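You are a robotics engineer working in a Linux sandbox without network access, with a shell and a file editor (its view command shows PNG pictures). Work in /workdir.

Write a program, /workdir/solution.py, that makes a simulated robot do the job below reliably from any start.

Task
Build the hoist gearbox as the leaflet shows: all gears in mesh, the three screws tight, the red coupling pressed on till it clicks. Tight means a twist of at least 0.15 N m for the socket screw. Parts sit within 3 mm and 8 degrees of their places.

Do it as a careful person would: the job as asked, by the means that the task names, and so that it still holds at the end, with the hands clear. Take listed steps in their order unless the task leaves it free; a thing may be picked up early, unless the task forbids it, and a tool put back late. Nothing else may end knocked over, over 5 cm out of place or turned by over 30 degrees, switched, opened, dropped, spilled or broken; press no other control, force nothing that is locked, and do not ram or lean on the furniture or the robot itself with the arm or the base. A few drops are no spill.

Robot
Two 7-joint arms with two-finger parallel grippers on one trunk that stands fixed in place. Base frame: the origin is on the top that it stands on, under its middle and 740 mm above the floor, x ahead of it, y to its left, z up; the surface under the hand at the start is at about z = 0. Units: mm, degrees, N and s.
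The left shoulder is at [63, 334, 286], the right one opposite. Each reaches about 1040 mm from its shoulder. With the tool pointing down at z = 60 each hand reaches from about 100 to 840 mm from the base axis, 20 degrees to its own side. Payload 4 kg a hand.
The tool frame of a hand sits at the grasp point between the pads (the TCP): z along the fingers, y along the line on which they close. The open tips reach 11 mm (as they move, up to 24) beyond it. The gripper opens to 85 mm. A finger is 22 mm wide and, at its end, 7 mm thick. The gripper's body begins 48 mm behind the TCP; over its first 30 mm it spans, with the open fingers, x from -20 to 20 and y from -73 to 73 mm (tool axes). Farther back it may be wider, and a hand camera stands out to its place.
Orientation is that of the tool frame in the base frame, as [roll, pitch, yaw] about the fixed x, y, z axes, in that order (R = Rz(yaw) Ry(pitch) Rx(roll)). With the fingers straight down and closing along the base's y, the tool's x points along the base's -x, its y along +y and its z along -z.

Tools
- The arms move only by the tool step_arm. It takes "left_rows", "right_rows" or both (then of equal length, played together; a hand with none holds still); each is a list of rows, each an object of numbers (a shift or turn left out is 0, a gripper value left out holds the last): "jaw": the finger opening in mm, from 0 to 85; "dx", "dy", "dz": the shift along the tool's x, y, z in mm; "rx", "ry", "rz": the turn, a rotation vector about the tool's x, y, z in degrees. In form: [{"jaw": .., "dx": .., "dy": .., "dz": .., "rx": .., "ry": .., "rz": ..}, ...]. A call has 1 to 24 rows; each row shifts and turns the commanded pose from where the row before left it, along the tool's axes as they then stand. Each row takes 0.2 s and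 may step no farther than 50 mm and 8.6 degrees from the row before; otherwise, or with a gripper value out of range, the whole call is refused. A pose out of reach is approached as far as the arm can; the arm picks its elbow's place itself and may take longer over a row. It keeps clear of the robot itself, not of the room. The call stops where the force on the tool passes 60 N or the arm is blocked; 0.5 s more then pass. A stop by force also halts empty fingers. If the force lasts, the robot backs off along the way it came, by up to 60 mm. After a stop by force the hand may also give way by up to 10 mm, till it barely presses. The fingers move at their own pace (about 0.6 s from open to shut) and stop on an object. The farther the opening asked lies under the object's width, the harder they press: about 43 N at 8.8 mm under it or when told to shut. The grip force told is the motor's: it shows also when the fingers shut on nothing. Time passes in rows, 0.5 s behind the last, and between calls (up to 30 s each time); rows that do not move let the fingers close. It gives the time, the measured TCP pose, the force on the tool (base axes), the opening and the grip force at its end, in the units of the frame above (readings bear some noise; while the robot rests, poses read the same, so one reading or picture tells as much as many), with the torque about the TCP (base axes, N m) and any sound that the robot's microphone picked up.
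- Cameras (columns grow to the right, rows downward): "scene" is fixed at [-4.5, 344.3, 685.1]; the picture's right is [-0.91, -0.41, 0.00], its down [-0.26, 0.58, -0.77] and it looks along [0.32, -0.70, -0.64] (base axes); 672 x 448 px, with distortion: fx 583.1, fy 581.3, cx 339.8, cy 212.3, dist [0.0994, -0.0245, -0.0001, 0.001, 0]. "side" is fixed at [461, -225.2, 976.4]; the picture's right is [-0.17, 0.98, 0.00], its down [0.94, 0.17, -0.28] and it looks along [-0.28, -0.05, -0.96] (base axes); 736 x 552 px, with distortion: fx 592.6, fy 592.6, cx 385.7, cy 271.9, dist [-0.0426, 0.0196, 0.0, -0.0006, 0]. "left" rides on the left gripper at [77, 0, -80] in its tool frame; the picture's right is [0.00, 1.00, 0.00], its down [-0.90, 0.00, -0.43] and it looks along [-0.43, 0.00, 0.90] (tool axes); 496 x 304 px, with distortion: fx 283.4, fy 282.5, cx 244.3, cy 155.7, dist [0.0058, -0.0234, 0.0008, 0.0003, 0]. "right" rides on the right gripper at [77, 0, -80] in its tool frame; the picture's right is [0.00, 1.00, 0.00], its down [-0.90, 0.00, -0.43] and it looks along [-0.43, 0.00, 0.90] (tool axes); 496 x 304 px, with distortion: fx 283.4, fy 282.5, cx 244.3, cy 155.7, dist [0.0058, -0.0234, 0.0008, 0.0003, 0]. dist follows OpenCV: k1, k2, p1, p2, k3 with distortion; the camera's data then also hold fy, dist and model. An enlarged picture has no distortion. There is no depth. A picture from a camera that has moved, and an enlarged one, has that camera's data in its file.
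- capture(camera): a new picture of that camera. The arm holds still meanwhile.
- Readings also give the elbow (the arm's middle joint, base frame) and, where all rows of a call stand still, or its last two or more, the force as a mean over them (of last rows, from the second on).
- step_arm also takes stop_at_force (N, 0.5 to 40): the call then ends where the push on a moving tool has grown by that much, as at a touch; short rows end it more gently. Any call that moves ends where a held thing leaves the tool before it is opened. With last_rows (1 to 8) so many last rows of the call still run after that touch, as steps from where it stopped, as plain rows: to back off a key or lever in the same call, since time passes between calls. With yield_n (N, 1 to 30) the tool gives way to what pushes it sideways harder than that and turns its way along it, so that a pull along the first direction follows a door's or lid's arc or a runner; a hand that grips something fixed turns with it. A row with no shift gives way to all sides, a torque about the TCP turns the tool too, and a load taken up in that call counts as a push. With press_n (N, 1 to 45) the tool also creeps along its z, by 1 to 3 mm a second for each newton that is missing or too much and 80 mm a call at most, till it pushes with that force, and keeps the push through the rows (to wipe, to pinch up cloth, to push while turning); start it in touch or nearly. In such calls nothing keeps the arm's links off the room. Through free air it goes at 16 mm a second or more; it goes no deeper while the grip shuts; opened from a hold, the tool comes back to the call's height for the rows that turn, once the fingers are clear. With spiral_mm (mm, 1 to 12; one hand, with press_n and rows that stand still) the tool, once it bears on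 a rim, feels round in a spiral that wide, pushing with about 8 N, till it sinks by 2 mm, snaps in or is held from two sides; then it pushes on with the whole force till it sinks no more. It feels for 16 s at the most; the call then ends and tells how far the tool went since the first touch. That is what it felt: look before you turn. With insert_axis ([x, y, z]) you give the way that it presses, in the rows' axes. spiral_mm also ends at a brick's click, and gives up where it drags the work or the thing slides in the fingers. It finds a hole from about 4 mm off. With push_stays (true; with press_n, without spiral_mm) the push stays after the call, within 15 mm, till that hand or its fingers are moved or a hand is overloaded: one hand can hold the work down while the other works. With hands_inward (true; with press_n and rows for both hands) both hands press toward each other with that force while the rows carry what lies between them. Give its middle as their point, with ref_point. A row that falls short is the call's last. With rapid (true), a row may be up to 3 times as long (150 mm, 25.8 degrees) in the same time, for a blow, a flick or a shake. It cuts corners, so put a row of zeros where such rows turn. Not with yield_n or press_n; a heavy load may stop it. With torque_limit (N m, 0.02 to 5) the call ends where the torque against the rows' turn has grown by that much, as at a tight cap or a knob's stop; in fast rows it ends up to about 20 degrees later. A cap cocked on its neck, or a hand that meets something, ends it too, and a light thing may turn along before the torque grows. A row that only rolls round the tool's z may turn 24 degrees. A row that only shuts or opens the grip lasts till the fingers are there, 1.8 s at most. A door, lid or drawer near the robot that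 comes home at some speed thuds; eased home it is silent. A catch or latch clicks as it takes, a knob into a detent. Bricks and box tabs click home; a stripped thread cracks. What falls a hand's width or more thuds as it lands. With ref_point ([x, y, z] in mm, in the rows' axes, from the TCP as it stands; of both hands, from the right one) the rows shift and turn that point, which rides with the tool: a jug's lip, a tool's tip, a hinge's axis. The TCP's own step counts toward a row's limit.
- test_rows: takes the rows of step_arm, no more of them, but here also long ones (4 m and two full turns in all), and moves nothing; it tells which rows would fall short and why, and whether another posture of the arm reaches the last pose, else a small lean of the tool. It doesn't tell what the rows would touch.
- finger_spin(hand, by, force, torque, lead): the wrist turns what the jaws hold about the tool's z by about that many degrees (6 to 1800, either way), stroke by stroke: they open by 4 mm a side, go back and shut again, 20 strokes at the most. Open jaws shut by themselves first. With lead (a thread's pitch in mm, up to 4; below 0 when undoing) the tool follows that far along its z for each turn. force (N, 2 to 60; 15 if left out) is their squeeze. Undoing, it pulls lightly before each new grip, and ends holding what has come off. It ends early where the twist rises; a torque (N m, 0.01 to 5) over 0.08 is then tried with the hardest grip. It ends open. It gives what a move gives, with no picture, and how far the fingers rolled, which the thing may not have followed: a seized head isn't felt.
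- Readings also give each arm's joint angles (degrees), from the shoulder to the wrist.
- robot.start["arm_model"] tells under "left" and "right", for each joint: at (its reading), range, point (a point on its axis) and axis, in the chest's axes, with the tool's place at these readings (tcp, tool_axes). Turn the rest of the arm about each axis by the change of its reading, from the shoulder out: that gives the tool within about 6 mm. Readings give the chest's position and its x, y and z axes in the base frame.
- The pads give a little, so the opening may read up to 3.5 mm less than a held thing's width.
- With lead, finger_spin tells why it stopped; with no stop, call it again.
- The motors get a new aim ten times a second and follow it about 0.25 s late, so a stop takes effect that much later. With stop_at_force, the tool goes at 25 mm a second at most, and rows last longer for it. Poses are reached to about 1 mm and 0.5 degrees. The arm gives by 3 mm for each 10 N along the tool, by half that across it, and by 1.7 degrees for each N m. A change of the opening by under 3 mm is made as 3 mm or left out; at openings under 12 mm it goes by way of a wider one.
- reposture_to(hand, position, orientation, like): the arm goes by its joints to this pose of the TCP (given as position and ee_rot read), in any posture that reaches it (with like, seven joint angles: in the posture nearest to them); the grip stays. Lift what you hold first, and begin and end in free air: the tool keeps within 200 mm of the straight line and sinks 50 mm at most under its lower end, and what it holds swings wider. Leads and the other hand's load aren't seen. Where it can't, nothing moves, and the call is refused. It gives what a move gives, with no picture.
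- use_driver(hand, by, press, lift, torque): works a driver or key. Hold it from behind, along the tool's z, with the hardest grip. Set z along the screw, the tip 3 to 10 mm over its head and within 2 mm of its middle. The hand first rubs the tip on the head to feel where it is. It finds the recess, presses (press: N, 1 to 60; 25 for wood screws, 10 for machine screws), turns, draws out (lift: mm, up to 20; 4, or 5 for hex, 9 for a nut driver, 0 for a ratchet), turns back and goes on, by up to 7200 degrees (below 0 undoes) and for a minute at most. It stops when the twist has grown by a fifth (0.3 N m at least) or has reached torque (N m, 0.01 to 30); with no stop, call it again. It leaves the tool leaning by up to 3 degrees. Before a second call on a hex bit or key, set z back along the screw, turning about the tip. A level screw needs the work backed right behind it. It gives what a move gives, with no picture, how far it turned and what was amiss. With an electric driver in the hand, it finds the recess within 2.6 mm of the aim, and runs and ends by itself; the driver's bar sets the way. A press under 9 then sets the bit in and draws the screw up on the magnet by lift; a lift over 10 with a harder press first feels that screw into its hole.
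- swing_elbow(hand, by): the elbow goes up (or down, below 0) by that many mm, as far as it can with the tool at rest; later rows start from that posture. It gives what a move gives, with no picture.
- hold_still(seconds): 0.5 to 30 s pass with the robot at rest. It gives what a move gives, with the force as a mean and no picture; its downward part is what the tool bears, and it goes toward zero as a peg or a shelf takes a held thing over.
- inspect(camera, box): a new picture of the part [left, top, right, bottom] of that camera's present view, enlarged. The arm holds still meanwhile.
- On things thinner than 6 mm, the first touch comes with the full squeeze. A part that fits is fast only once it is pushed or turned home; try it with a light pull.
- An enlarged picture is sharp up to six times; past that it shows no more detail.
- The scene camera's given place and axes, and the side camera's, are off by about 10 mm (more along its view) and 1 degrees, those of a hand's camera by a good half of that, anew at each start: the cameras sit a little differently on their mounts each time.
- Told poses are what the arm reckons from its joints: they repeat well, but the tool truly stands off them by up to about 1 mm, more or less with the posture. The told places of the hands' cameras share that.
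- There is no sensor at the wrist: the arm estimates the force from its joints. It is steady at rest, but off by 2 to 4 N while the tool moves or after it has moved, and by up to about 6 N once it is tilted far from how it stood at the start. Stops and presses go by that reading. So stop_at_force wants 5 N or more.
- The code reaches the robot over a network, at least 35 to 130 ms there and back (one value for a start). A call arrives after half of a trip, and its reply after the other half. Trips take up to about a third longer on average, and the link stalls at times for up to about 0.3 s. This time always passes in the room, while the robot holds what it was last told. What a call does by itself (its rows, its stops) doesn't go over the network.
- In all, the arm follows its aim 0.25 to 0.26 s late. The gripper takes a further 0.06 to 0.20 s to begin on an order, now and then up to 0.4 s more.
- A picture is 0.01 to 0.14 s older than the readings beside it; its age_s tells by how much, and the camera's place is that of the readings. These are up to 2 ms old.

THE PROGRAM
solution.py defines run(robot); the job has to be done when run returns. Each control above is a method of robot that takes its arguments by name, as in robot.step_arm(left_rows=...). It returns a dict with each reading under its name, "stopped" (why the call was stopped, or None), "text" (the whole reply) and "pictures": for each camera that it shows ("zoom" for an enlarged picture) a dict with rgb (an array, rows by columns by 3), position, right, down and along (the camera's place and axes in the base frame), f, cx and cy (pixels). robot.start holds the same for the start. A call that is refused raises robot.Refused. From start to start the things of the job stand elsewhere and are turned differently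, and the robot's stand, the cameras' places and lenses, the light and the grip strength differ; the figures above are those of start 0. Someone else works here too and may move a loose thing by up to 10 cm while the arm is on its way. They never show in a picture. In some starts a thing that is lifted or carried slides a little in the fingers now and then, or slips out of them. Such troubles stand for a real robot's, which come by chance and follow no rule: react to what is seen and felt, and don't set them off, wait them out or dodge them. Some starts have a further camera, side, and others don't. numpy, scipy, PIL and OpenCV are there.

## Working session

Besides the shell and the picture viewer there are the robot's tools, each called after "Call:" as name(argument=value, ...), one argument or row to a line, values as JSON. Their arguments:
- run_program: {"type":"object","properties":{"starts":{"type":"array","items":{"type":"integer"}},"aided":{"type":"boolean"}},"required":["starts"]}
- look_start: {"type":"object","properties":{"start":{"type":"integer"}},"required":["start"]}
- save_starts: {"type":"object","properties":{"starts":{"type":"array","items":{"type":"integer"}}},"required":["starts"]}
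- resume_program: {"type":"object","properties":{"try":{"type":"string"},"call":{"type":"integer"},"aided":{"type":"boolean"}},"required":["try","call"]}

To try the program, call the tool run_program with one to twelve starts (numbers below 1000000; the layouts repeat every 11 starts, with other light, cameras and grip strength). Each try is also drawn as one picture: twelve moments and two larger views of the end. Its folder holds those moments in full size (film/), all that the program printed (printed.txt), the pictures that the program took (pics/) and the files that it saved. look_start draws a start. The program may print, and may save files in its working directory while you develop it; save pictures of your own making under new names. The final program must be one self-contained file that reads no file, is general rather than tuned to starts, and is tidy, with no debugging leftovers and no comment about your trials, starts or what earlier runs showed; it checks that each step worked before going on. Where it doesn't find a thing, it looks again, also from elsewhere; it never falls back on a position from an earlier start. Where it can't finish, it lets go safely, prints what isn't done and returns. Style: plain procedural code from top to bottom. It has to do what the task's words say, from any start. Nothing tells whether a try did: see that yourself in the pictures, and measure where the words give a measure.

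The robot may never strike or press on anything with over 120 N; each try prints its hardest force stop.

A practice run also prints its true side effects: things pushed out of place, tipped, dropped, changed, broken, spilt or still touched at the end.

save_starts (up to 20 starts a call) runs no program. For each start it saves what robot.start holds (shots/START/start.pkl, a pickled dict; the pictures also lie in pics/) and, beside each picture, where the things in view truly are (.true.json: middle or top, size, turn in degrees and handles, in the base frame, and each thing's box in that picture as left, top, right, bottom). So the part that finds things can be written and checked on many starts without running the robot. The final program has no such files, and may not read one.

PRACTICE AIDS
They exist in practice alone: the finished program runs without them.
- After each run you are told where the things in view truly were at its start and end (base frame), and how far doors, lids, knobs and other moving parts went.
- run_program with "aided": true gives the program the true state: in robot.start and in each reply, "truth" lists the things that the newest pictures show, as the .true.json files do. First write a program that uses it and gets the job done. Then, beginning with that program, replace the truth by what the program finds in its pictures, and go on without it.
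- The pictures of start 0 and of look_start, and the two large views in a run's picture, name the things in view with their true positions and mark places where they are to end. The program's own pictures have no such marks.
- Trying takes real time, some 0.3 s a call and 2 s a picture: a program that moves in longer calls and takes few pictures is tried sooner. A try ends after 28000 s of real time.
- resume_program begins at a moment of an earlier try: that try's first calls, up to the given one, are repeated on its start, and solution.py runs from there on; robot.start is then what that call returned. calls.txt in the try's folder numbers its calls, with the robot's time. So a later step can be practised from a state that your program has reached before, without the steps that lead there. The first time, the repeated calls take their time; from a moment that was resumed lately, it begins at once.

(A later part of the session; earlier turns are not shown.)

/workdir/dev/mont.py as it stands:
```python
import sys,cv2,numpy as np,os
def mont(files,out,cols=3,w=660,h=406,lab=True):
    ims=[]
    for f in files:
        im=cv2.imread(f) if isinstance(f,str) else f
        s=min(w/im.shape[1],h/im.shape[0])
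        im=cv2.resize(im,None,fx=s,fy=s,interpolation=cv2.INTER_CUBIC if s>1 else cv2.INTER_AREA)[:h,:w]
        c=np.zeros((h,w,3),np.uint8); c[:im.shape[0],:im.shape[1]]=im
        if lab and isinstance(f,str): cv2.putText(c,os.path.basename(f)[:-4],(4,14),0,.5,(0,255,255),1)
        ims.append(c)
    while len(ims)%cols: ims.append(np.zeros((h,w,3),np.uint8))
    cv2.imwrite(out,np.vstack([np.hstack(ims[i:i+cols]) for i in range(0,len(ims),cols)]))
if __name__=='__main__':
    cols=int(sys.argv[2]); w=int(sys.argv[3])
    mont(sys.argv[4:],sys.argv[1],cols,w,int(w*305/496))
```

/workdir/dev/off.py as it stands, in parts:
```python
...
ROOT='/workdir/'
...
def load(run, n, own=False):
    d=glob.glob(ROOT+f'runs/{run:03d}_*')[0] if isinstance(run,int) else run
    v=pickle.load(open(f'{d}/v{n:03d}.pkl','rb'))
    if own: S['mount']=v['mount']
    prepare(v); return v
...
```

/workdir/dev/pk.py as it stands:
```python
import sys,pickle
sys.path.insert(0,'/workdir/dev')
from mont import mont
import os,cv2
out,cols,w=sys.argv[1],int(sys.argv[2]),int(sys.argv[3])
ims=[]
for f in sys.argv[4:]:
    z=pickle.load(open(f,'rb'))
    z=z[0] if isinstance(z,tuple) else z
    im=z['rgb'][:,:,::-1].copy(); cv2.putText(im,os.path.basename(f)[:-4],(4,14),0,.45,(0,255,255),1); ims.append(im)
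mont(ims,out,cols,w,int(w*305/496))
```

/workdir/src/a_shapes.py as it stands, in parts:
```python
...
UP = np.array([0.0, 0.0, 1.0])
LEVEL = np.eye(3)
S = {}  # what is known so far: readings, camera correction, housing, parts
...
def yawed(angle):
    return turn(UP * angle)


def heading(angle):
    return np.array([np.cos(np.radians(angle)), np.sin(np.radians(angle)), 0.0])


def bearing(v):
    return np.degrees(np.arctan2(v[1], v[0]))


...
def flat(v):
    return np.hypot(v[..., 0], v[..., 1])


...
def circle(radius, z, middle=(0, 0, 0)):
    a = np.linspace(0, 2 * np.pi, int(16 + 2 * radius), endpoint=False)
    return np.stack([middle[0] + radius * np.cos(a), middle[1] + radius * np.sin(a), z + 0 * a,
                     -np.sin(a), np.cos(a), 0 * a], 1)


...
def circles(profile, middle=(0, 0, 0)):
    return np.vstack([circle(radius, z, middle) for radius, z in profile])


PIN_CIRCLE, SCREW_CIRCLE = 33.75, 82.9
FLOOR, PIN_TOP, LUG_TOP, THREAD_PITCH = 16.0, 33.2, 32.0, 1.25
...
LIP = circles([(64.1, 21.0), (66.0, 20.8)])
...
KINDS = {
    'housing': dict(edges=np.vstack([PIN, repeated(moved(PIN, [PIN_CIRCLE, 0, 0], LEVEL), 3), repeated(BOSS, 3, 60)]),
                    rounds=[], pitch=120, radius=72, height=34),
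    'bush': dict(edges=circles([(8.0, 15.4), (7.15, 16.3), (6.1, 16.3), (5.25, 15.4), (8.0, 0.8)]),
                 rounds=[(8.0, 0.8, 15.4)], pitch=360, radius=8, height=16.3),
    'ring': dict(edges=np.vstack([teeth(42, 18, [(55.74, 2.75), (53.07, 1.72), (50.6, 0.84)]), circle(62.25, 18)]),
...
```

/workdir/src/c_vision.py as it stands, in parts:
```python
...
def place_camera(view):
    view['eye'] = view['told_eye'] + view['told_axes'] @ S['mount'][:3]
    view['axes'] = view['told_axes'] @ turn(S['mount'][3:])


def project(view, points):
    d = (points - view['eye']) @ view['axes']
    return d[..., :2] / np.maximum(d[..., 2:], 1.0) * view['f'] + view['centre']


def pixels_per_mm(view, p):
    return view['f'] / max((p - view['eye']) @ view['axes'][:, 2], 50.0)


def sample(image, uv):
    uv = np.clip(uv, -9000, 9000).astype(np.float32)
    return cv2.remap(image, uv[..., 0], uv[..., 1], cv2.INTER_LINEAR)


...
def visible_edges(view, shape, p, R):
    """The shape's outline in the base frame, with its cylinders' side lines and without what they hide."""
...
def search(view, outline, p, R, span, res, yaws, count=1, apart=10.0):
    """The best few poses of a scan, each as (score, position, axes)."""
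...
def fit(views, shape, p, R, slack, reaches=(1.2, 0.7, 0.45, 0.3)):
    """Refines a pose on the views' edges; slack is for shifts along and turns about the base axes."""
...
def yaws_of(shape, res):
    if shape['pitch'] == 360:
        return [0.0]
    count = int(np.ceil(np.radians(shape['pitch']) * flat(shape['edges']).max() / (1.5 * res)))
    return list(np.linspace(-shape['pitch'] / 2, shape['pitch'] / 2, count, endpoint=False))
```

```bash
cd /workdir && cut -c1-200 runs/009_start2/log.txt; echo; cut -c1-60 runs/009_start3/log.txt; echo; python3 - <<'E'
import pickle
for s in range(0,12):
    d=pickle.load(open(f'/workdir/shots/{s}/start.pkl','rb'))
    print(s,d['right_position'],d['right_ee_rot'],d['left_position'],d['chest position'],d['arm_model']['right']['point'][0], list(d['pictures']))
E
```

```text
go [ 293. -563.  300.] None [ 0.5  0.2 -0.5] [ 0.1 -0.1  0.3] [-14.5, -5.7, 28.0, 114.2, 3.5, 59.0, -3.4] chest axes: [[1.0, 0.0, 0.0], [0.0, 1.0, 0.0], [0.0, 0.0, 1.0]]
go [ 314. -585.  240.] None [-0.5 -0.3  0.1] [0.2 0.1 0.2] [-16.4, 3.4, 30.9, 118.3, -3.1, 47.1, 4.1] chest axes: [[1.0, 0.0, 0.0], [0.0, 1.0, 0.0], [0.0, 0.0, 1.0]]
go [ 419. -361.  240.] None [ 0.9  0.9 -0.3] [-0.1  0.1  0.3] [4.8, 3.5, 10.4, 117.8, -1.0, 46.8, 1.5] chest axes: [[1.0, 0.0001, 0.0], [-0.0001, 1.0, 0.0], [0.0, 0.0, 1.0]]
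go [ 355. -124.  240.] None [0.2 0.3 0.5] [ 0.2 -0.2  0. ] [25.5, 3.8, -9.8, 117.4, 1.0, 46.5, -0.9] chest axes: [[1.0, 0.0, 0.0], [0.0, 1.0, 0.0], [0.0, 0.0, 1.0]]
go [183.   8. 240.] None [-0.5 -0.6  0.4] [-0.1  0.   0.1] [44.2, 4.8, -27.3, 116.8, 3.4, 47.0, -3.2] chest axes: [[1.0, 0.0, 0.0], [0.0, 1.0, 0.0], [0.0, 0.0, 1.0]]
go [  43. -141.  190.] None [ 0.8 -0.5  0.3] [ 0.2 -0.2 -0. ] [52.5, -7.8, -36.5, 136.4, -5.9, 49.8, 10.0] chest axes: [[1.0, 0.0, 0.0], [0.0, 1.0, 0.0], [0.0, 0.0, 1.0]]
go [ 194. -196.  190.] None [ 0.2 -0.7  0.5] [ 0.1 -0.  -0.2] [29.5, -6.8, -13.0, 136.9, -2.1, 49.6, 3.7] chest axes: [[1.0, 0.0, 0.0], [0.0, 1.0, 0.0], [0.0, 0.0, 1.0]]
go [ 247. -363.  190.] None [0.3 1.1 0.2] [ 0.1  0.2 -0. ] [4.0, -7.1, 12.6, 137.4, 1.9, 49.7, -2.7] chest axes: [[1.0, 0.0, 0.0], [0.0, 1.0, 0.0], [0.0, 0.0, 1.0]]
go [ 140. -502.  190.] None [-0.1  1.5  0.2] [-0.  -0.2 -0.1] [-18.7, -10.9, 40.2, 138.5, 9.0, 50.1, -12.5] chest axes: [[1.0, 0.0, 0.0], [0.0, 1.0, 0.0], [0.0, 0.0, 1.0]]
go [255. -90. 174.] None [-1.3  2.8  0.5] [-0.1 -0.3  0.2] [41.0, 11.6, -12.2, 121.7, 3.7, 46.9, -4.4] chest axes: [[1.0, 0.0, 0.0], [0.0, 1.0, 0.0], [0.0, 0.0, 1.0]]
go [255. -90. 124.] None [-0.4  1.8  0. ] [-0.  -0.1  0. ] [26.4, 20.5, -30.9, 125.7, 17.2, 37.8, 81.6] chest axes: [[1.0, 0.0, 0.0], [0.0, 1.0, 0.0], [0.0, 0.0, 1.0]]
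go [247. -48. 115.] None [-0.4  1.5 -0. ] [-0.1  0.1 -0. ] [66.1, 34.5, -3.3, 104.7, 16.4, 63.6, 21.4] chest axes: [[1.0, 0.0, 0.0], [0.0, 1.0, 0.0], [0.0, 0.0, 1.0]]
go [217. -91. 127.] None [-0.6  1.6  0.7] [ 0.2  0.1 -0.1] [120.7, 17.2, 53.3, 139.9, 12.4, 22.6, -79.9] chest axes: [[1.0, 0.0, 0.0], [0.0, 1.0, 0.0], [0.0, 0.0, 1.0]]
go [255. -90. 124.] None [-1.2  1.4  0.6] [ 0.1  0.1 -0.1] [85.6, 20.5, 44.1, 127.8, -22.7, 39.4, -74.7] chest axes: [[1.0, 0.0, 0.0], [0.0, 1.0, 0.0], [0.0, 0.0, 1.0]]
go [255. -90.  94.] None [-0.8  1.4  0.4] [ 0.2 -0.1  0. ] [61.2, 21.5, 13.0, 129.4, -9.6, 29.8, 10.1] chest axes: [[1.0, 0.0, 0.0], [0.0, 1.0, 0.0], [0.0, 0.0, 1.0]]

go [ 294. -563.  300.] None [-0.  0.  0.] [ 0.1 -0.1  0.1] [
go [ 315. -584.  240.] None [-0.9 -0.4  0.5] [ 0.1 -0.1  0.1
go [ 419. -361.  240.] None [0.3 1.3 0.6] [-0.3  0.1  0.3] [
go [ 355. -123.  240.] None [ 0.3 -0.5  0.3] [ 0.2 -0.2  0.1
go [183.   8. 240.] None [-0.4 -0.3  0. ] [-0.1  0.1  0.1] [
go [  44. -141.  190.] None [-0.4  0.9  0.2] [ 0.  -0.1 -0.2
go [ 195. -196.  190.] None [ 0.1  0.3 -0.1] [ 0.1 -0.  -0.2
go [ 247. -363.  190.] None [-0.9  0.6  0.1] [ 0.1  0.1 -0. 
go [ 140. -502.  190.] None [-1.1  1.7  0.2] [-0.1 -0.   0.1
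go [255. -90. 174.] None [-0.7  1.1  0.7] [-0.1 -0.2  0.2] [
go [255. -90. 124.] None [-1.8  1.2  0.1] [-0.2 -0.1  0.1] [
go [247. -49. 115.] None [-2.2  1.6 -0.2] [ 0.  -0.   0.2] [
go [217. -91. 127.] None [-1.8  1.   0.8] [ 0.4 -0.1  0.1] [
go [255. -90. 124.] None [-1.   1.2  0.6] [-0.   0.  -0.2] [
go [255. -90.  94.] None [-2.2  1.5  0.4] [-0.1 -0.2  0.1] [

0 [404.5, -452.6, 279.3] [180.0, 0.0, -180.0] [539.7, -60.7, 295.8] [-0.0, 0.2, 285.8] [60.0, -330.0, -128.3] ['scene', 'right', 'left', 'side']
1 [430.9, -455.6, 295.3] [180.0, 0.1, -180.0] [543.1, -5.6, 286.2] [0.0, 0.1, 286.0] [60.0, -330.0, -128.3] ['scene', 'right', 'left', 'side']
2 [473.4, -555.6, 308.9] [180.0, 0.0, 180.0] [371.2, -58.4, 251.2] [-0.1, 0.0, 285.6] [60.0, -330.0, -128.3] ['scene', 'right', 'left', 'side']
3 [351.0, -520.0, 349.6] [-180.0, 0.0, 179.9] [543.1, -27.9, 285.4] [0.2, 0.1, 285.8] [60.0, -330.0, -128.3] ['scene', 'right', 'left', 'side']
4 [412.7, -465.9, 329.7] [-180.0, 0.1, 180.0] [543.7, -9.0, 281.3] [-0.0, 0.0, 285.7] [60.0, -330.0, -128.3] ['scene', 'right', 'left', 'side']
5 [427.8, -540.3, 318.2] [180.0, 0.0, -180.0] [376.1, -10.8, 342.0] [0.0, 0.2, 285.7] [60.0, -330.0, -128.3] ['scene', 'right', 'left', 'side']
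6 [457.5, -597.8, 262.4] [180.0, 0.1, -180.0] [541.5, -49.6, 280.3] [0.1, -0.2, 285.7] [60.0, -330.0, -128.3] ['scene', 'right', 'left', 'side']
7 [391.2, -490.2, 349.5] [180.0, 0.0, -180.0] [452.0, -84.1, 279.8] [-0.0, -0.0, 285.7] [60.0, -330.0, -128.3] ['scene', 'right', 'left', 'side']
8 [402.7, -584.9, 293.9] [-180.0, 0.0, -180.0] [375.4, -25.6, 248.5] [0.1, -0.1, 285.7] [60.0, -330.0, -128.3] ['scene', 'right', 'left', 'side']
9 [402.6, -576.0, 350.2] [180.0, 0.0, 180.0] [452.5, -82.0, 322.3] [0.1, -0.2, 286.0] [60.0, -330.0, -128.3] ['scene', 'right', 'left', 'side']
10 [448.1, -604.2, 284.9] [180.0, 0.0, -180.0] [453.6, -74.0, 349.3] [-0.2, 0.0, 285.7] [60.0, -330.0, -128.3] ['scene', 'right', 'left', 'side']
11 [322.7, -493.6, 258.0] [-180.0, 0.0, 179.9] [373.0, -48.3, 281.1] [0.1, -0.1, 285.7] [60.0, -330.0, -128.3] ['scene', 'right', 'left', 'side']
```

```bash
cd /workdir && cat > dev/x1.py <<'E'
exec(open('/workdir/dev/off.py').read())
H=KINDS['housing']
HL=np.vstack([H['edges'],LIP,circle(71,16)])
runs=['runs/008_start0']+[f'runs/009_start{s}' for s in range(2,8)]
for r in runs:
    t=time.time(); out=[]
    for n in range(8):
        v=load(r,n)
        c=v['eye']+v['axes'][:,2]*(v['eye'][2]/-v['axes'][2,2])
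        (s,p,R),=search(v,HL,c,LEVEL,220,2.0,yaws_of(H,4.0))
        out.append(f"{s:.2f} {p[0]:.0f},{p[1]:.0f},{bearing(R[:,0]):.0f}")
    print(r[-6:],' | '.join(out),round(time.time()-t,1))
E
python3 dev/x1.py
```

```text
start0 0.24 374,-467,5 | 0.33 395,-270,-60 | 0.50 254,-88,2 | 0.52 253,-86,2 | 0.30 249,-90,-2 | 0.23 254,-88,-2 | 0.16 263,-404,-27 | 0.17 71,-324,-24 7.4
start2 0.26 380,-469,9 | 0.31 396,-270,-60 | 0.44 263,-83,-5 | 0.56 253,-87,-2 | 0.29 251,-91,-2 | 0.21 257,-90,-2 | 0.18 250,-259,45 | 0.13 214,-290,-42 7.2
start3 0.34 411,-494,-53 | 0.39 414,-484,13 | 0.45 271,-80,-5 | 0.49 258,-75,-60 | 0.24 258,-78,-2 | 0.22 162,-373,35 | 0.18 114,-240,5 | 0.18 69,-325,-56 7.3
start4 0.32 384,-452,-35 | 0.38 381,-462,2 | 0.43 257,-90,2 | 0.47 257,-94,-60 | 0.25 266,-93,-2 | 0.23 254,-86,2 | 0.19 247,-319,56 | 0.17 181,-373,45 7.4
start5 0.20 403,-472,-45 | 0.31 391,-272,-53 | 0.39 265,-93,2 | 0.43 258,-84,2 | 0.25 251,-83,2 | 0.21 261,-96,-2 | 0.18 125,-254,-35 | 0.16 58,-334,-2 7.4
start6 0.26 367,-482,-42 | 0.33 386,-266,-53 | 0.44 256,-90,-2 | 0.45 250,-88,-2 | 0.27 249,-91,2 | 0.25 253,-91,2 | 0.17 262,-207,-60 | 0.16 104,-499,-5 7.3
start7 0.22 403,-457,31 | 0.31 385,-266,-53 | 0.48 256,-89,-2 | 0.55 252,-90,-2 | 0.30 250,-94,-2 | 0.25 256,-96,-2 | 0.20 256,-360,-38 | 0.17 161,-506,-31 7.2
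```

```bash
cd /workdir && python3 dev/pk.py v/m.png 4 496 $(for s in 2 3 4 5 6 7; do echo runs/009_start$s/v002.pkl runs/009_start$s/v006.pkl; done)
```

```text
(no output)
```

View /workdir/v/m.png

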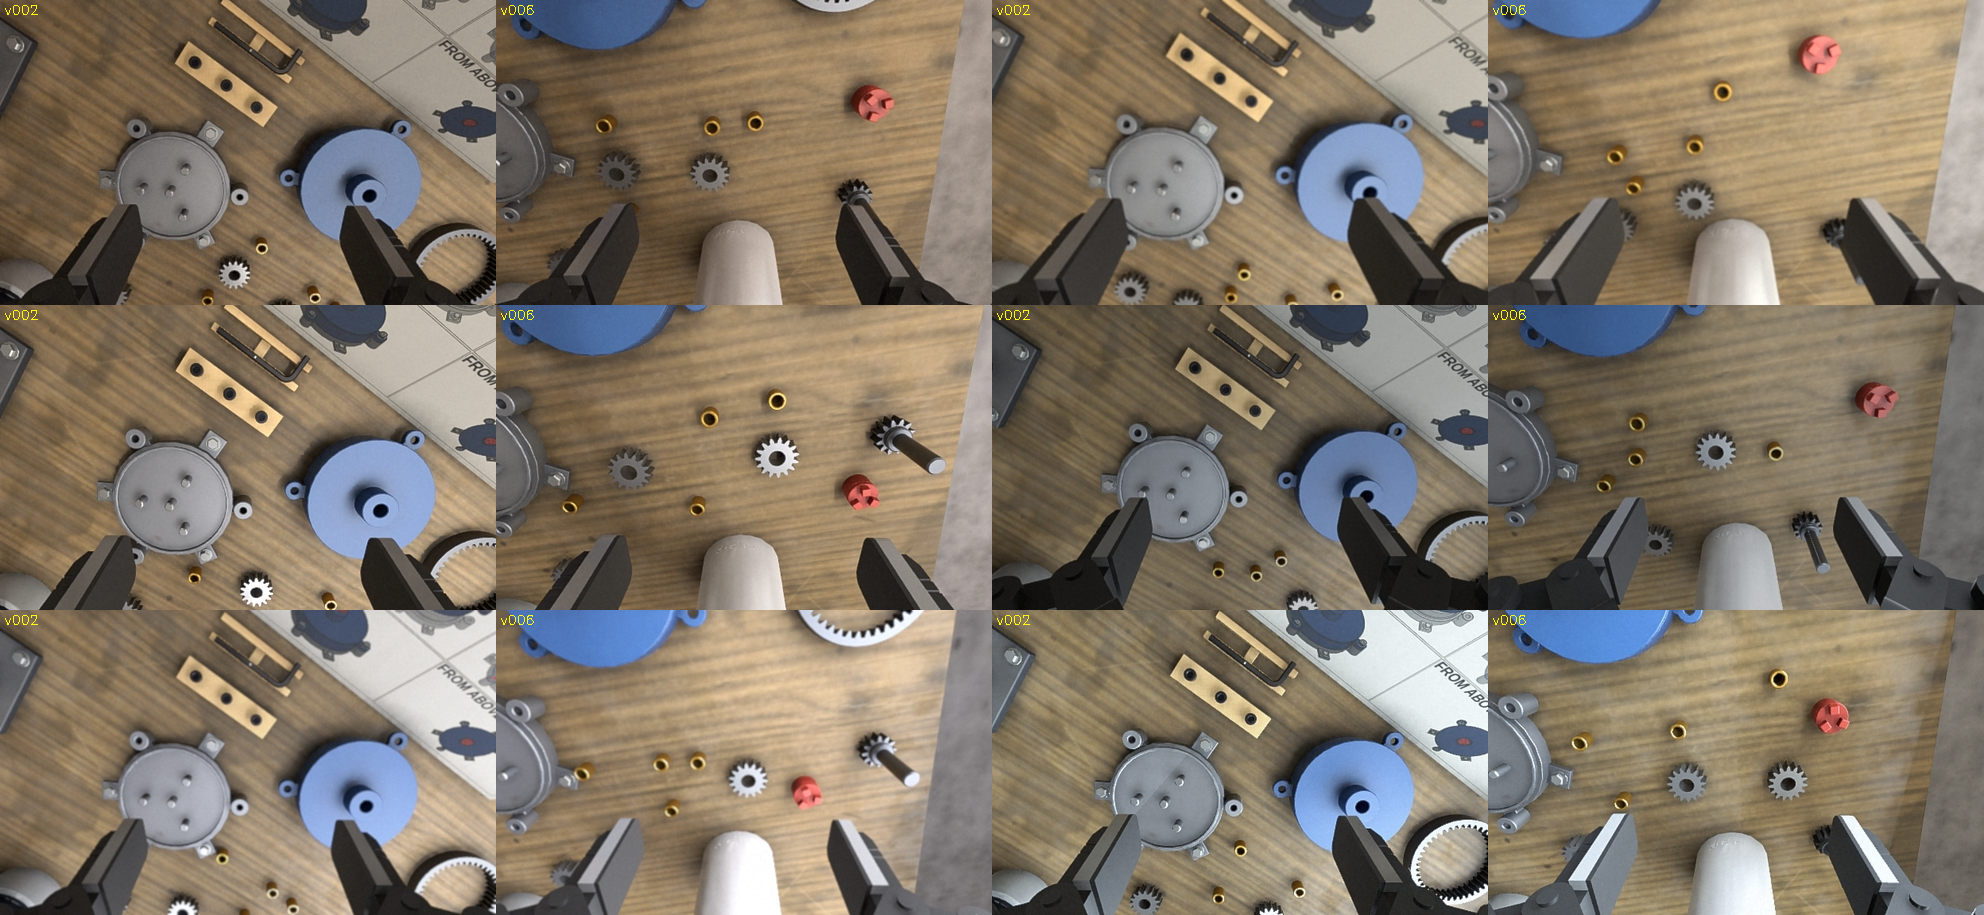

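```bash
cd /workdir && cat > dev/x2.py <<'E'
exec(open('/workdir/dev/off.py').read())
from scipy.optimize import least_squares
H=KINDS['housing']
def locate(view, shape, p, R, span, yaws=None, slack=(9,9,.3,0,0,9)):
    res=max(0.35, 1.1/pixels_per_mm(view,p), shape['radius']/70)
    outline=(lambda o: np.hstack([(o[:,:3]-p)@R,o[:,3:]@R]))(visible_edges(view,shape,p,R)) if shape['pitch']==360 else shape['edges']
    (s,p,R),=search(view,outline,p,R,span,res,yaws_of(shape,res) if yaws is None else yaws)
    return (s,)+fit([view],shape,p,R,slack,(3*res,2*res,res,0.6*res) if res>.5 else (1.2,.7,.45,.3))
KEY=np.array([[0,0,PIN_TOP]]+[PIN_CIRCLE*heading(a)+PIN_TOP*UP for a in (0,120,240)]+[SCREW_CIRCLE*heading(a)+24*UP for a in (60,180,300)])
def calibrate(views,p,R):
    marks=[];ag=[]
    for v in views:
        s,a,pv,Rv=locate(v,H,p,R,22,np.arange(-6,7,1.),(9,9,9,2,2,9))
        ag.append(a); marks.append(project(v,KEY@Rv.T+pv))
    def errors(x):
        S['mount']=x[:6]; out=[]
        for v,m in zip(views,marks):
            place_camera(v)
            out.append((project(v,KEY@(yawed(x[8])@R).T+p+[x[6],x[7],0])-m).ravel()/pixels_per_mm(v,p))
        return np.concatenate(out)
    r=least_squares(errors,np.r_[S['mount'],0,0,0],loss='soft_l1',f_scale=.5,diff_step=None,x_scale=1.0)
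    e=errors(r.x).reshape(len(views),-1,2)
    return r.x,np.array(ag),np.sqrt((e**2).sum(2).mean(1))
res={}
for r in ['runs/008_start0']+[f'runs/009_start{s}' for s in range(2,8)]:
    S['mount']=np.zeros(6); t=time.time()
    views=[load(r,n) for n in (range(8,20,2) if '008' in r else range(8,14))]
    x,ag,e=calibrate(views,np.array([258,-85,0.]),LEVEL)
    print(r[-6:],x[:6],x[6:]+[258,-85,0],ag,e,round(time.time()-t,1))
    x,ag,e=calibrate(views,np.array([258,-85,0.])+[x[6],x[7],0],LEVEL)
    print('      ',x[:6],x[6:],ag,e)
    res[r]=x[:6]
pickle.dump(res,open('dev/mounts.pkl','wb'))
E
python3 dev/x2.py
```

```text
start0 [ 3.66 -0.21  1.19 -0.48 -0.13  0.51] [254.58 -90.15  -0.4 ] [0.77 0.81 0.8  0.77 0.83 0.77] [0.09 0.27 0.15 0.2  0.33 0.2 ] 1.7
       [ 3.68 -0.19  1.19 -0.47 -0.13  0.51] [ 0.  -0.  -0.4] [0.77 0.81 0.79 0.76 0.83 0.76] [0.09 0.26 0.15 0.2  0.33 0.21]
start2 [ 0.76  1.02 -0.75 -0.5   0.19 -0.16] [254.63 -90.39  -0.35] [0.74 0.75 0.76 0.75 0.76 0.75] [0.14 0.27 0.34 0.13 0.22 0.3 ] 1.8
       [ 0.79  0.98 -0.72 -0.51  0.19 -0.16] [-0.    0.   -0.36] [0.73 0.74 0.76 0.75 0.76 0.75] [0.14 0.24 0.33 0.14 0.21 0.28]
start3 [-1.11 10.88 10.75 -0.14  0.23 -0.01] [255.32 -90.16   0.04] [0.68 0.66 0.71 0.42 0.68 0.58] [0.28 0.38 0.35 3.69 0.39 0.71] 1.7
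       [-0.77 10.54 11.17 -0.2   0.16  0.  ] [-0.02  0.16  0.01] [0.69 0.67 0.71 0.68 0.68 0.61] [0.19 0.29 0.2  0.42 0.59 0.44]
start4 [-9.42  3.65  0.68  0.94  2.94 -5.62] [255.96 -87.4    6.43] [0.33 0.37 0.3  0.38 0.34 0.36] [2.37 4.79 4.51 9.04 6.67 2.63] 1.7
       [-24.12   1.51   3.13  -0.23   6.6  -13.36] [-3.54  0.68 12.96] [0.35 0.28 0.32 0.44 0.31 0.35] [ 2.68  4.01  2.32  0.59 13.58  4.22]
start5 [ 2.03 23.66  2.46  3.94 -1.52 -0.96] [252.98 -89.77   1.79] [0.42 0.25 0.26 0.39 0.44 0.25] [ 2.83  7.22 15.56  3.07  1.63  9.09] 1.7
       [-4.38 10.88 -3.7   1.4   0.17 -0.68] [ 2.7  -1.08  1.14] [0.56 0.42 0.44 0.41 0.6  0.33] [1.86 1.83 2.26 1.45 1.48 1.94]
start6 [ 5.67 -0.81 -3.47  0.11 -0.8  -0.67] [254.68 -89.36  -0.2 ] [0.68 0.36 0.41 0.42 0.39 0.29] [ 1.88  2.11  1.74  1.81  2.26 16.3 ] 1.7
       [ 1.77 -2.21 -9.89 -0.43  0.14 -0.63] [ 0.51 -0.57  0.37] [0.67 0.68 0.61 0.68 0.43 0.65] [0.46 0.54 0.46 0.44 3.82 0.47]
start7 [-0.11  1.32 -4.86  0.11  0.04 -0.21] [254.88 -90.32  -0.45] [0.75 0.76 0.74 0.74 0.76 0.77] [0.27 0.35 0.26 0.32 0.12 0.19] 1.8
       [-0.01  1.33 -4.94  0.1   0.02 -0.2 ] [-0.02 -0.03 -0.46] [0.74 0.76 0.75 0.74 0.77 0.75] [0.29 0.43 0.32 0.33 0.15 0.17]
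```

```bash
cd /workdir && cat > dev/x2.py <<'E'
exec(open('/workdir/dev/off.py').read())
from scipy.optimize import least_squares
H=KINDS['housing']
def locate(view, shape, p, R, span, yaws=None, slack=(9,9,.3,0,0,9), depths=(0,)):
    res=max(0.35, 1.1/pixels_per_mm(view,p), shape['radius']/70)
    outline=(lambda o: np.hstack([(o[:,:3]-p)@R,o[:,3:]@R]))(visible_edges(view,shape,p,R)) if shape['pitch']==360 else shape['edges']
    ray=(p-view['eye'])/np.linalg.norm(p-view['eye'])
    s,p,R=max((search(view,outline,p+d*ray,R,span,res,yaws_of(shape,res) if yaws is None else yaws)[0] for d in depths),key=lambda f:f[0])
    return (s,)+fit([view],shape,p,R,slack,(2*res,1.3*res,res,0.6*res) if res>.5 else (1.2,.7,.45,.3))
KEY=np.array([[0,0,PIN_TOP]]+[PIN_CIRCLE*heading(a)+PIN_TOP*UP for a in (0,120,240)]+[SCREW_CIRCLE*heading(a)+24*UP for a in (60,180,300)])
def calibrate(allviews,p,R):
    marks=[];ag=[];views=[]
    for v in allviews:
        place_camera(v)
        s,a,pv,Rv=locate(v,H,p,R,25,np.arange(-4,5,1.),(9,9,9,1,1,9),np.arange(-16,17,4.) if not views else (-4,0,4))
        ag.append(a); marks.append(project(v,KEY@Rv.T+pv)); views.append(v)
        def errors(x):
            S['mount']=x[:6]; out=[x[:6]/[30,30,30,4,4,4]]
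            for v,m in zip(views,marks):
                place_camera(v)
                out.append((project(v,KEY@(yawed(x[8])@R).T+p+[x[6],x[7],0])-m).ravel()/pixels_per_mm(v,p))
            return np.concatenate(out)
        x=least_squares(errors,np.r_[S['mount'],0,0,0],loss='soft_l1',f_scale=.5).x
        e=errors(x)[6:].reshape(len(views),-1,2)
        p,R=p+[x[6],x[7],0],yawed(x[8])@R
    return p,R,np.array(ag),np.sqrt((e**2).sum(2).mean(1))
res={}
for r in ['runs/008_start0']+[f'runs/009_start{s}' for s in range(2,8)]:
    S['mount']=np.zeros(6); t=time.time()
    views=[load(r,n) for n in (range(8,20,2) if '008' in r else range(8,14))]
    p,R,ag,e=calibrate(views,np.array([258,-85,0.]),LEVEL)
    print(r[-6:],S['mount'],p,round(bearing(R[:,0]),2),ag,e,round(time.time()-t,1))
    res[r]=S['mount']
pickle.dump(res,open('dev/mounts.pkl','wb'))
E
python3 dev/x2.py
```

```text
start0 [ 3.44 -0.22  1.2  -0.48 -0.06  0.38] [254.59 -90.14   0.  ] -0.25 [0.77 0.81 0.8  0.76 0.83 0.77] [0.09 0.26 0.13 0.2  0.32 0.21] 5.2
start2 [ 0.87  0.96 -0.72 -0.51  0.16 -0.11] [254.62 -90.39   0.  ] -0.41 [0.74 0.74 0.76 0.76 0.76 0.75] [0.14 0.25 0.34 0.13 0.22 0.29] 5.1
start3 [-0.73 10.52 11.2  -0.2   0.15  0.01] [255.29 -90.01   0.  ] -0.0 [0.69 0.66 0.71 0.69 0.68 0.61] [0.17 0.29 0.2  0.42 0.55 0.41] 4.9
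start4 [-2.35 -4.69 13.84  0.05  0.15 -0.45] [255.   -90.19   0.  ] -0.06 [0.73 0.76 0.75 0.77 0.77 0.77] [0.21 0.2  0.15 0.09 0.23 0.15] 4.9
start5 [-4.    7.78 -8.71  0.25  0.12  0.22] [255.54 -90.55   0.  ] -0.06 [0.76 0.76 0.72 0.73 0.78 0.65] [0.18 0.28 0.7  0.29 0.39 0.38] 4.9
start6 [  1.55  -2.56 -10.17  -0.51   0.15  -0.58] [255.06 -89.84   0.  ] 0.25 [0.67 0.68 0.6  0.67 0.67 0.63] [0.47 0.58 0.41 0.28 0.23 0.45] 4.8
start7 [ 0.05  1.3  -4.97  0.1  -0.   -0.18] [254.87 -90.35   0.  ] -0.48 [0.75 0.76 0.75 0.74 0.77 0.73] [0.28 0.43 0.33 0.28 0.16 0.19] 4.9
```

```bash
cd /workdir && cat >> dev/off.py <<'E'
NAMES={'bronze bush':'bush','planet gear':'planet','sun gear shaft':'sun','ring gear':'ring','gearbox cover':'cover','socket screw':'screw','drive coupling':'coupling'}
def truths(start):
    out=[]
    for f in glob.glob(ROOT+f'shots/{start%11}/pics/*.true.json'):
        for t in json.load(open(f))['things']:
            if t['name'] in NAMES:
                k=NAMES[t['name']]; c=np.array(t['centre'])
                if k=='cover': c=np.array([390,-270,0.])
                if not any(k==k2 and flat(c-c2)<3 for k2,c2 in out): out.append((k,c))
    return out
E
cat > dev/x3.py <<'E'
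exec(open('/workdir/dev/off.py').read())
M=pickle.load(open('dev/mounts.pkl','rb'))
rows={}
def colour(view,shape,p,R):
    c=sample(view['rgb'],project(view,shape['skin']@R.T+p)[None])[0].astype(float)+1
    c=np.median(c,0)
    return c
def ringpts(r,z,n=24): return np.array([r*heading(a)+z*UP for a in np.arange(n)*360/n])
for k,(r,z) in dict(bush=(6.6,16.3),planet=(12,16),sun=(3,76),ring=(59,18),cover=(45,32),screw=(5,24),coupling=(11,24)).items(): KINDS[k]['skin']=ringpts(r,z)
for r,m in M.items():
    S['mount']=m; st=int(r.split('start')[1]); T=truths(st); t=time.time()
    for n in range(8):
        v=load(r,n)
        c=v['eye']+v['axes'][:,2]*(v['eye'][2]/-v['axes'][2,2])
        table=np.median(v['rgb'][v['free']>0],0)
        for k,shape in KINDS.items():
            if k=='housing': continue
            res=max(1.0,shape['radius']/35)
            z=10 if k=='screw' else 0
            for s,p,R in search(v,shape['edges'],c*[1,1,0]+z*UP,LEVEL,260 if n<4 else 200,res,yaws_of(shape,res),6 if shape['radius']<25 else 2,shape['radius']):
                d=min([flat(p-c2) for k2,c2 in T if k2==k])
                rows.setdefault(k,[]).append((st,n,s,d,*p[:2],*colour(v,shape,p,R),*table))
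    print(r,round(time.time()-t,1),flush=True)
pickle.dump(rows,open('dev/rows.pkl','wb'))
E
python3 dev/x3.py; cat > dev/x4.py <<'E'
exec(open('/workdir/dev/off.py').read())
rows=pickle.load(open('dev/rows.pkl','rb'))
for k,r in rows.items():
    r=np.array(r); good=r[:,3]<5
    best=[]
    for st in np.unique(r[:,0]):
        for k2,c in truths(int(st)):
            if k2==k:
                m=(r[:,0]==st)&(flat(r[:,4:6]-c[:2])<5)
                best.append(r[m,2].max() if m.any() else 0)
    print(k,'best per part',np.sort(best)[:8],'err',np.percentile(r[good,3],[50,90]))
    print('   false',np.sort(r[~good,2])[::-1][[0,3,10,30,60]])
    lc=np.log(r[:,6:9]); f=np.c_[lc[:,0]-lc[:,1],lc[:,1]-lc[:,2],lc[:,1]-np.log(r[:,10])]
    print('   colour good',np.percentile(f[good],[1,50,99],axis=0).T.ravel(), ' table',np.percentile(np.c_[np.log(r[:,9]/r[:,10]),np.log(r[:,10]/r[:,11])],[1,50,99],axis=0).T.ravel())
E
python3 dev/x4.py
```

```text
runs/008_start0 29.2
runs/009_start2 28.6
runs/009_start3 28.8
runs/009_start4 28.9
runs/009_start5 27.6
runs/009_start6 28.3
runs/009_start7 29.0
bush best per part [0.68 0.71 0.72 0.75 0.75 0.76 0.76 0.76] err [1.25 2.73]
   false [0.93 0.92 0.89 0.74 0.63]
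   colour good [ 0.03  0.12  0.28  0.11  0.42  0.71 -0.26  0.33  0.7 ]  table [0.05 0.13 0.2  0.07 0.21 0.33]
ring best per part [0.49 0.53 0.53 0.55 0.55 0.61 0.66] err [1.57 2.85]
   false [0.31 0.25 0.23 0.13 0.11]
   colour good [-0.05 -0.01  0.06 -0.08 -0.03  0.02 -4.36 -0.26  0.45]  table [0.05 0.13 0.2  0.07 0.21 0.32]
planet best per part [0.71 0.77 0.79 0.8  0.8  0.81 0.81 0.82] err [1.04 2.4 ]
   false [0.3  0.29 0.27 0.25 0.24]
   colour good [-0.06  0.    0.08 -0.05  0.    0.05 -5.01  0.48  0.94]  table [0.05 0.13 0.2  0.07 0.21 0.33]
sun best per part [0.3  0.4  0.42 0.43 0.44 0.44 0.49] err [1.21 2.14]
   false [0.44 0.41 0.38 0.34 0.32]
   colour good [-0.07 -0.01  0.03 -0.08 -0.05  0.   -4.34 -0.34  0.52]  table [0.05 0.13 0.2  0.07 0.21 0.33]
cover best per part [0.64 0.64 0.64 0.65 0.65 0.67 0.69] err [1.57 2.15]
   false [0.38 0.36 0.35 0.27 0.24]
   colour good [-0.47 -0.25 -0.02 -0.44 -0.3  -0.03 -4.31  0.09  0.35]  table [0.05 0.13 0.2  0.07 0.21 0.32]
screw best per part [0.82 0.87 0.88 0.88 0.9  0.9  0.9  0.9 ] err [0.99 2.32]
   false [0.9  0.84 0.82 0.73 0.67]
   colour good [ 0.01  0.11  0.23 -0.02  0.11  0.36 -1.3  -0.75 -0.13]  table [0.05 0.13 0.2  0.07 0.21 0.33]
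coupling best per part [0.55 0.56 0.56 0.61 0.63 0.63 0.65] err [1.06 1.71]
   false [0.47 0.44 0.41 0.37 0.34]
   colour good [ 0.53  0.85  1.06  0.01  0.12  0.2  -1.01 -0.39  0.03]  table [0.05 0.13 0.2  0.07 0.21 0.33]
```

```bash
cd /workdir && cat > dev/x5.py <<'E'
exec(open('/workdir/dev/off.py').read())
rows=pickle.load(open('dev/rows.pkl','rb'))
M=pickle.load(open('dev/mounts.pkl','rb'))
V={}
for r,m in M.items():
    S['mount']=m
    for n in range(8): V[int(r.split('start')[1]),n]=load(r,n)
skins=dict(bush=[(6.6,16.3),(8,10),(8,5)],planet=[(12,16)],sun=[(4,76),(7,50),(12,16)],ring=[(59,18)],cover=[(45,32)],screw=[(5,24),(6,20)],coupling=[(11,21)])
for k,r in rows.items():
    F=[]
    for st,n,s,d,x,y,*_ in r:
        v=V[int(st),int(n)]
        uv=project(v,circles(skins[k])[:,:3]+[x,y,10 if k=='screw' else 0])
        ok=sample(v['free'],uv[None])[0]>.5
        c=np.median(sample(v['rgb'],uv[None])[0][ok],0)+2 if ok.any() else np.ones(3)
        F.append((s,d,np.log(c[0]/c[1]),np.log(c[1]/c[2]),np.log(c[1]/np.median(v['rgb'][...,1])),ok.mean(),st,n,x,y))
    F=np.array(F); g=(F[:,1]<5)&(F[:,5]>.7)
    lo,hi=F[g,2:5].min(0),F[g,2:5].max(0)
    print(k,lo,hi,'scores',np.percentile(F[g,0],[2,10,50]))
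    b=(F[:,1]>=5)&(F[:,5]>.7)&((F[:,2:5]>lo-.05)&(F[:,2:5]<hi+.05)).all(1)
    print(F[b][np.argsort(-F[b,0])][:5][:,[0,2,3,4,6,7,8,9]], b.sum())
E
python3 dev/x5.py
```

```text
bush [ 0.06  0.15 -0.68] [0.41 0.85 0.48] scores [0.45 0.58 0.7 ]
[[  0.93   0.14   0.25   0.2    6.     2.   394.31 -73.59]
 [  0.93   0.19   0.3    0.28   2.     2.   394.11 -73.67]
 [  0.92   0.11   0.26   0.31   5.     2.   395.94 -74.42]
 [  0.92   0.17   0.29   0.23   4.     2.   394.93 -74.59]
 [  0.92   0.17   0.33   0.21   3.     2.   395.64 -72.7 ]] 56
ring [-0.05 -0.08 -0.6 ] [0.05 0.03 0.52] scores [0.38 0.42 0.52]
[[  0.28   0.    -0.02   0.14   4.     2.   256.27 -87.31]
 [  0.25   0.02  -0.03   0.2    0.     2.   255.17 -85.16]
 [  0.24   0.02  -0.04   0.47   0.     3.   255.2  -87.08]
 [  0.24   0.03   0.02   0.2    2.     2.   255.01 -85.49]
 [  0.24  -0.02  -0.06   0.22   6.     2.   255.43 -87.19]] 17
planet [-0.05 -0.05 -0.36] [0.08 0.05 0.96] scores [0.56 0.67 0.79]
[[   0.29    0.02    0.03   -0.31    4.      6.    207.41 -503.14]
 [   0.28    0.02   -0.03   -0.02    4.      3.    213.34  -15.14]
 [   0.27   -0.03   -0.04   -0.02    6.      3.    296.96  -22.3 ]
 [   0.26    0.05    0.04    0.06    2.      3.    210.99  -16.17]
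 [   0.26   -0.03   -0.05   -0.21    7.      4.    179.12  -91.34]] 65
sun [-0.02 -0.05 -0.73] [0.08 0.08 0.03] scores [0.32 0.37 0.41]
[[   0.37    0.02    0.07   -0.28    4.      5.    219.56 -218.59]
 [   0.34    0.06    0.12   -0.08    5.      3.    177.96  -68.04]
 [   0.33    0.04    0.11   -0.48    3.      2.    350.64 -193.7 ]
 [   0.33    0.      0.05   -0.39    6.      2.    350.31 -195.59]
 [   0.32    0.03    0.1    -0.19    2.      3.    197.99 -168.17]] 43
cover [-0.47 -0.43 -0.23] [-0.13 -0.2   0.41] scores [0.48 0.5  0.62]
[] 0
screw [-0.01  0.02 -1.44] [ 0.27  0.31 -0.24] scores [0.54 0.59 0.82]
[[   0.84    0.08    0.03   -1.07    6.      4.     73.56  -99.51]
 [   0.82    0.1     0.11   -1.02    2.      5.    201.17 -218.32]
 [   0.79    0.06    0.12   -1.05    3.      4.    101.62 -126.34]
 [   0.79    0.16    0.21   -1.41    2.      4.     73.93 -104.55]
 [   0.76    0.01   -0.02   -0.56    4.      5.    213.56 -236.59]] 47
coupling [ 0.52  0.   -0.7 ] [0.98 0.2  0.02] scores [0.48 0.49 0.55]
[[   0.27    0.66    0.22   -0.45    6.      6.    169.96 -417.82]
 [   0.26    0.89    0.17   -0.58    6.      0.    165.82 -436.16]] 2
```

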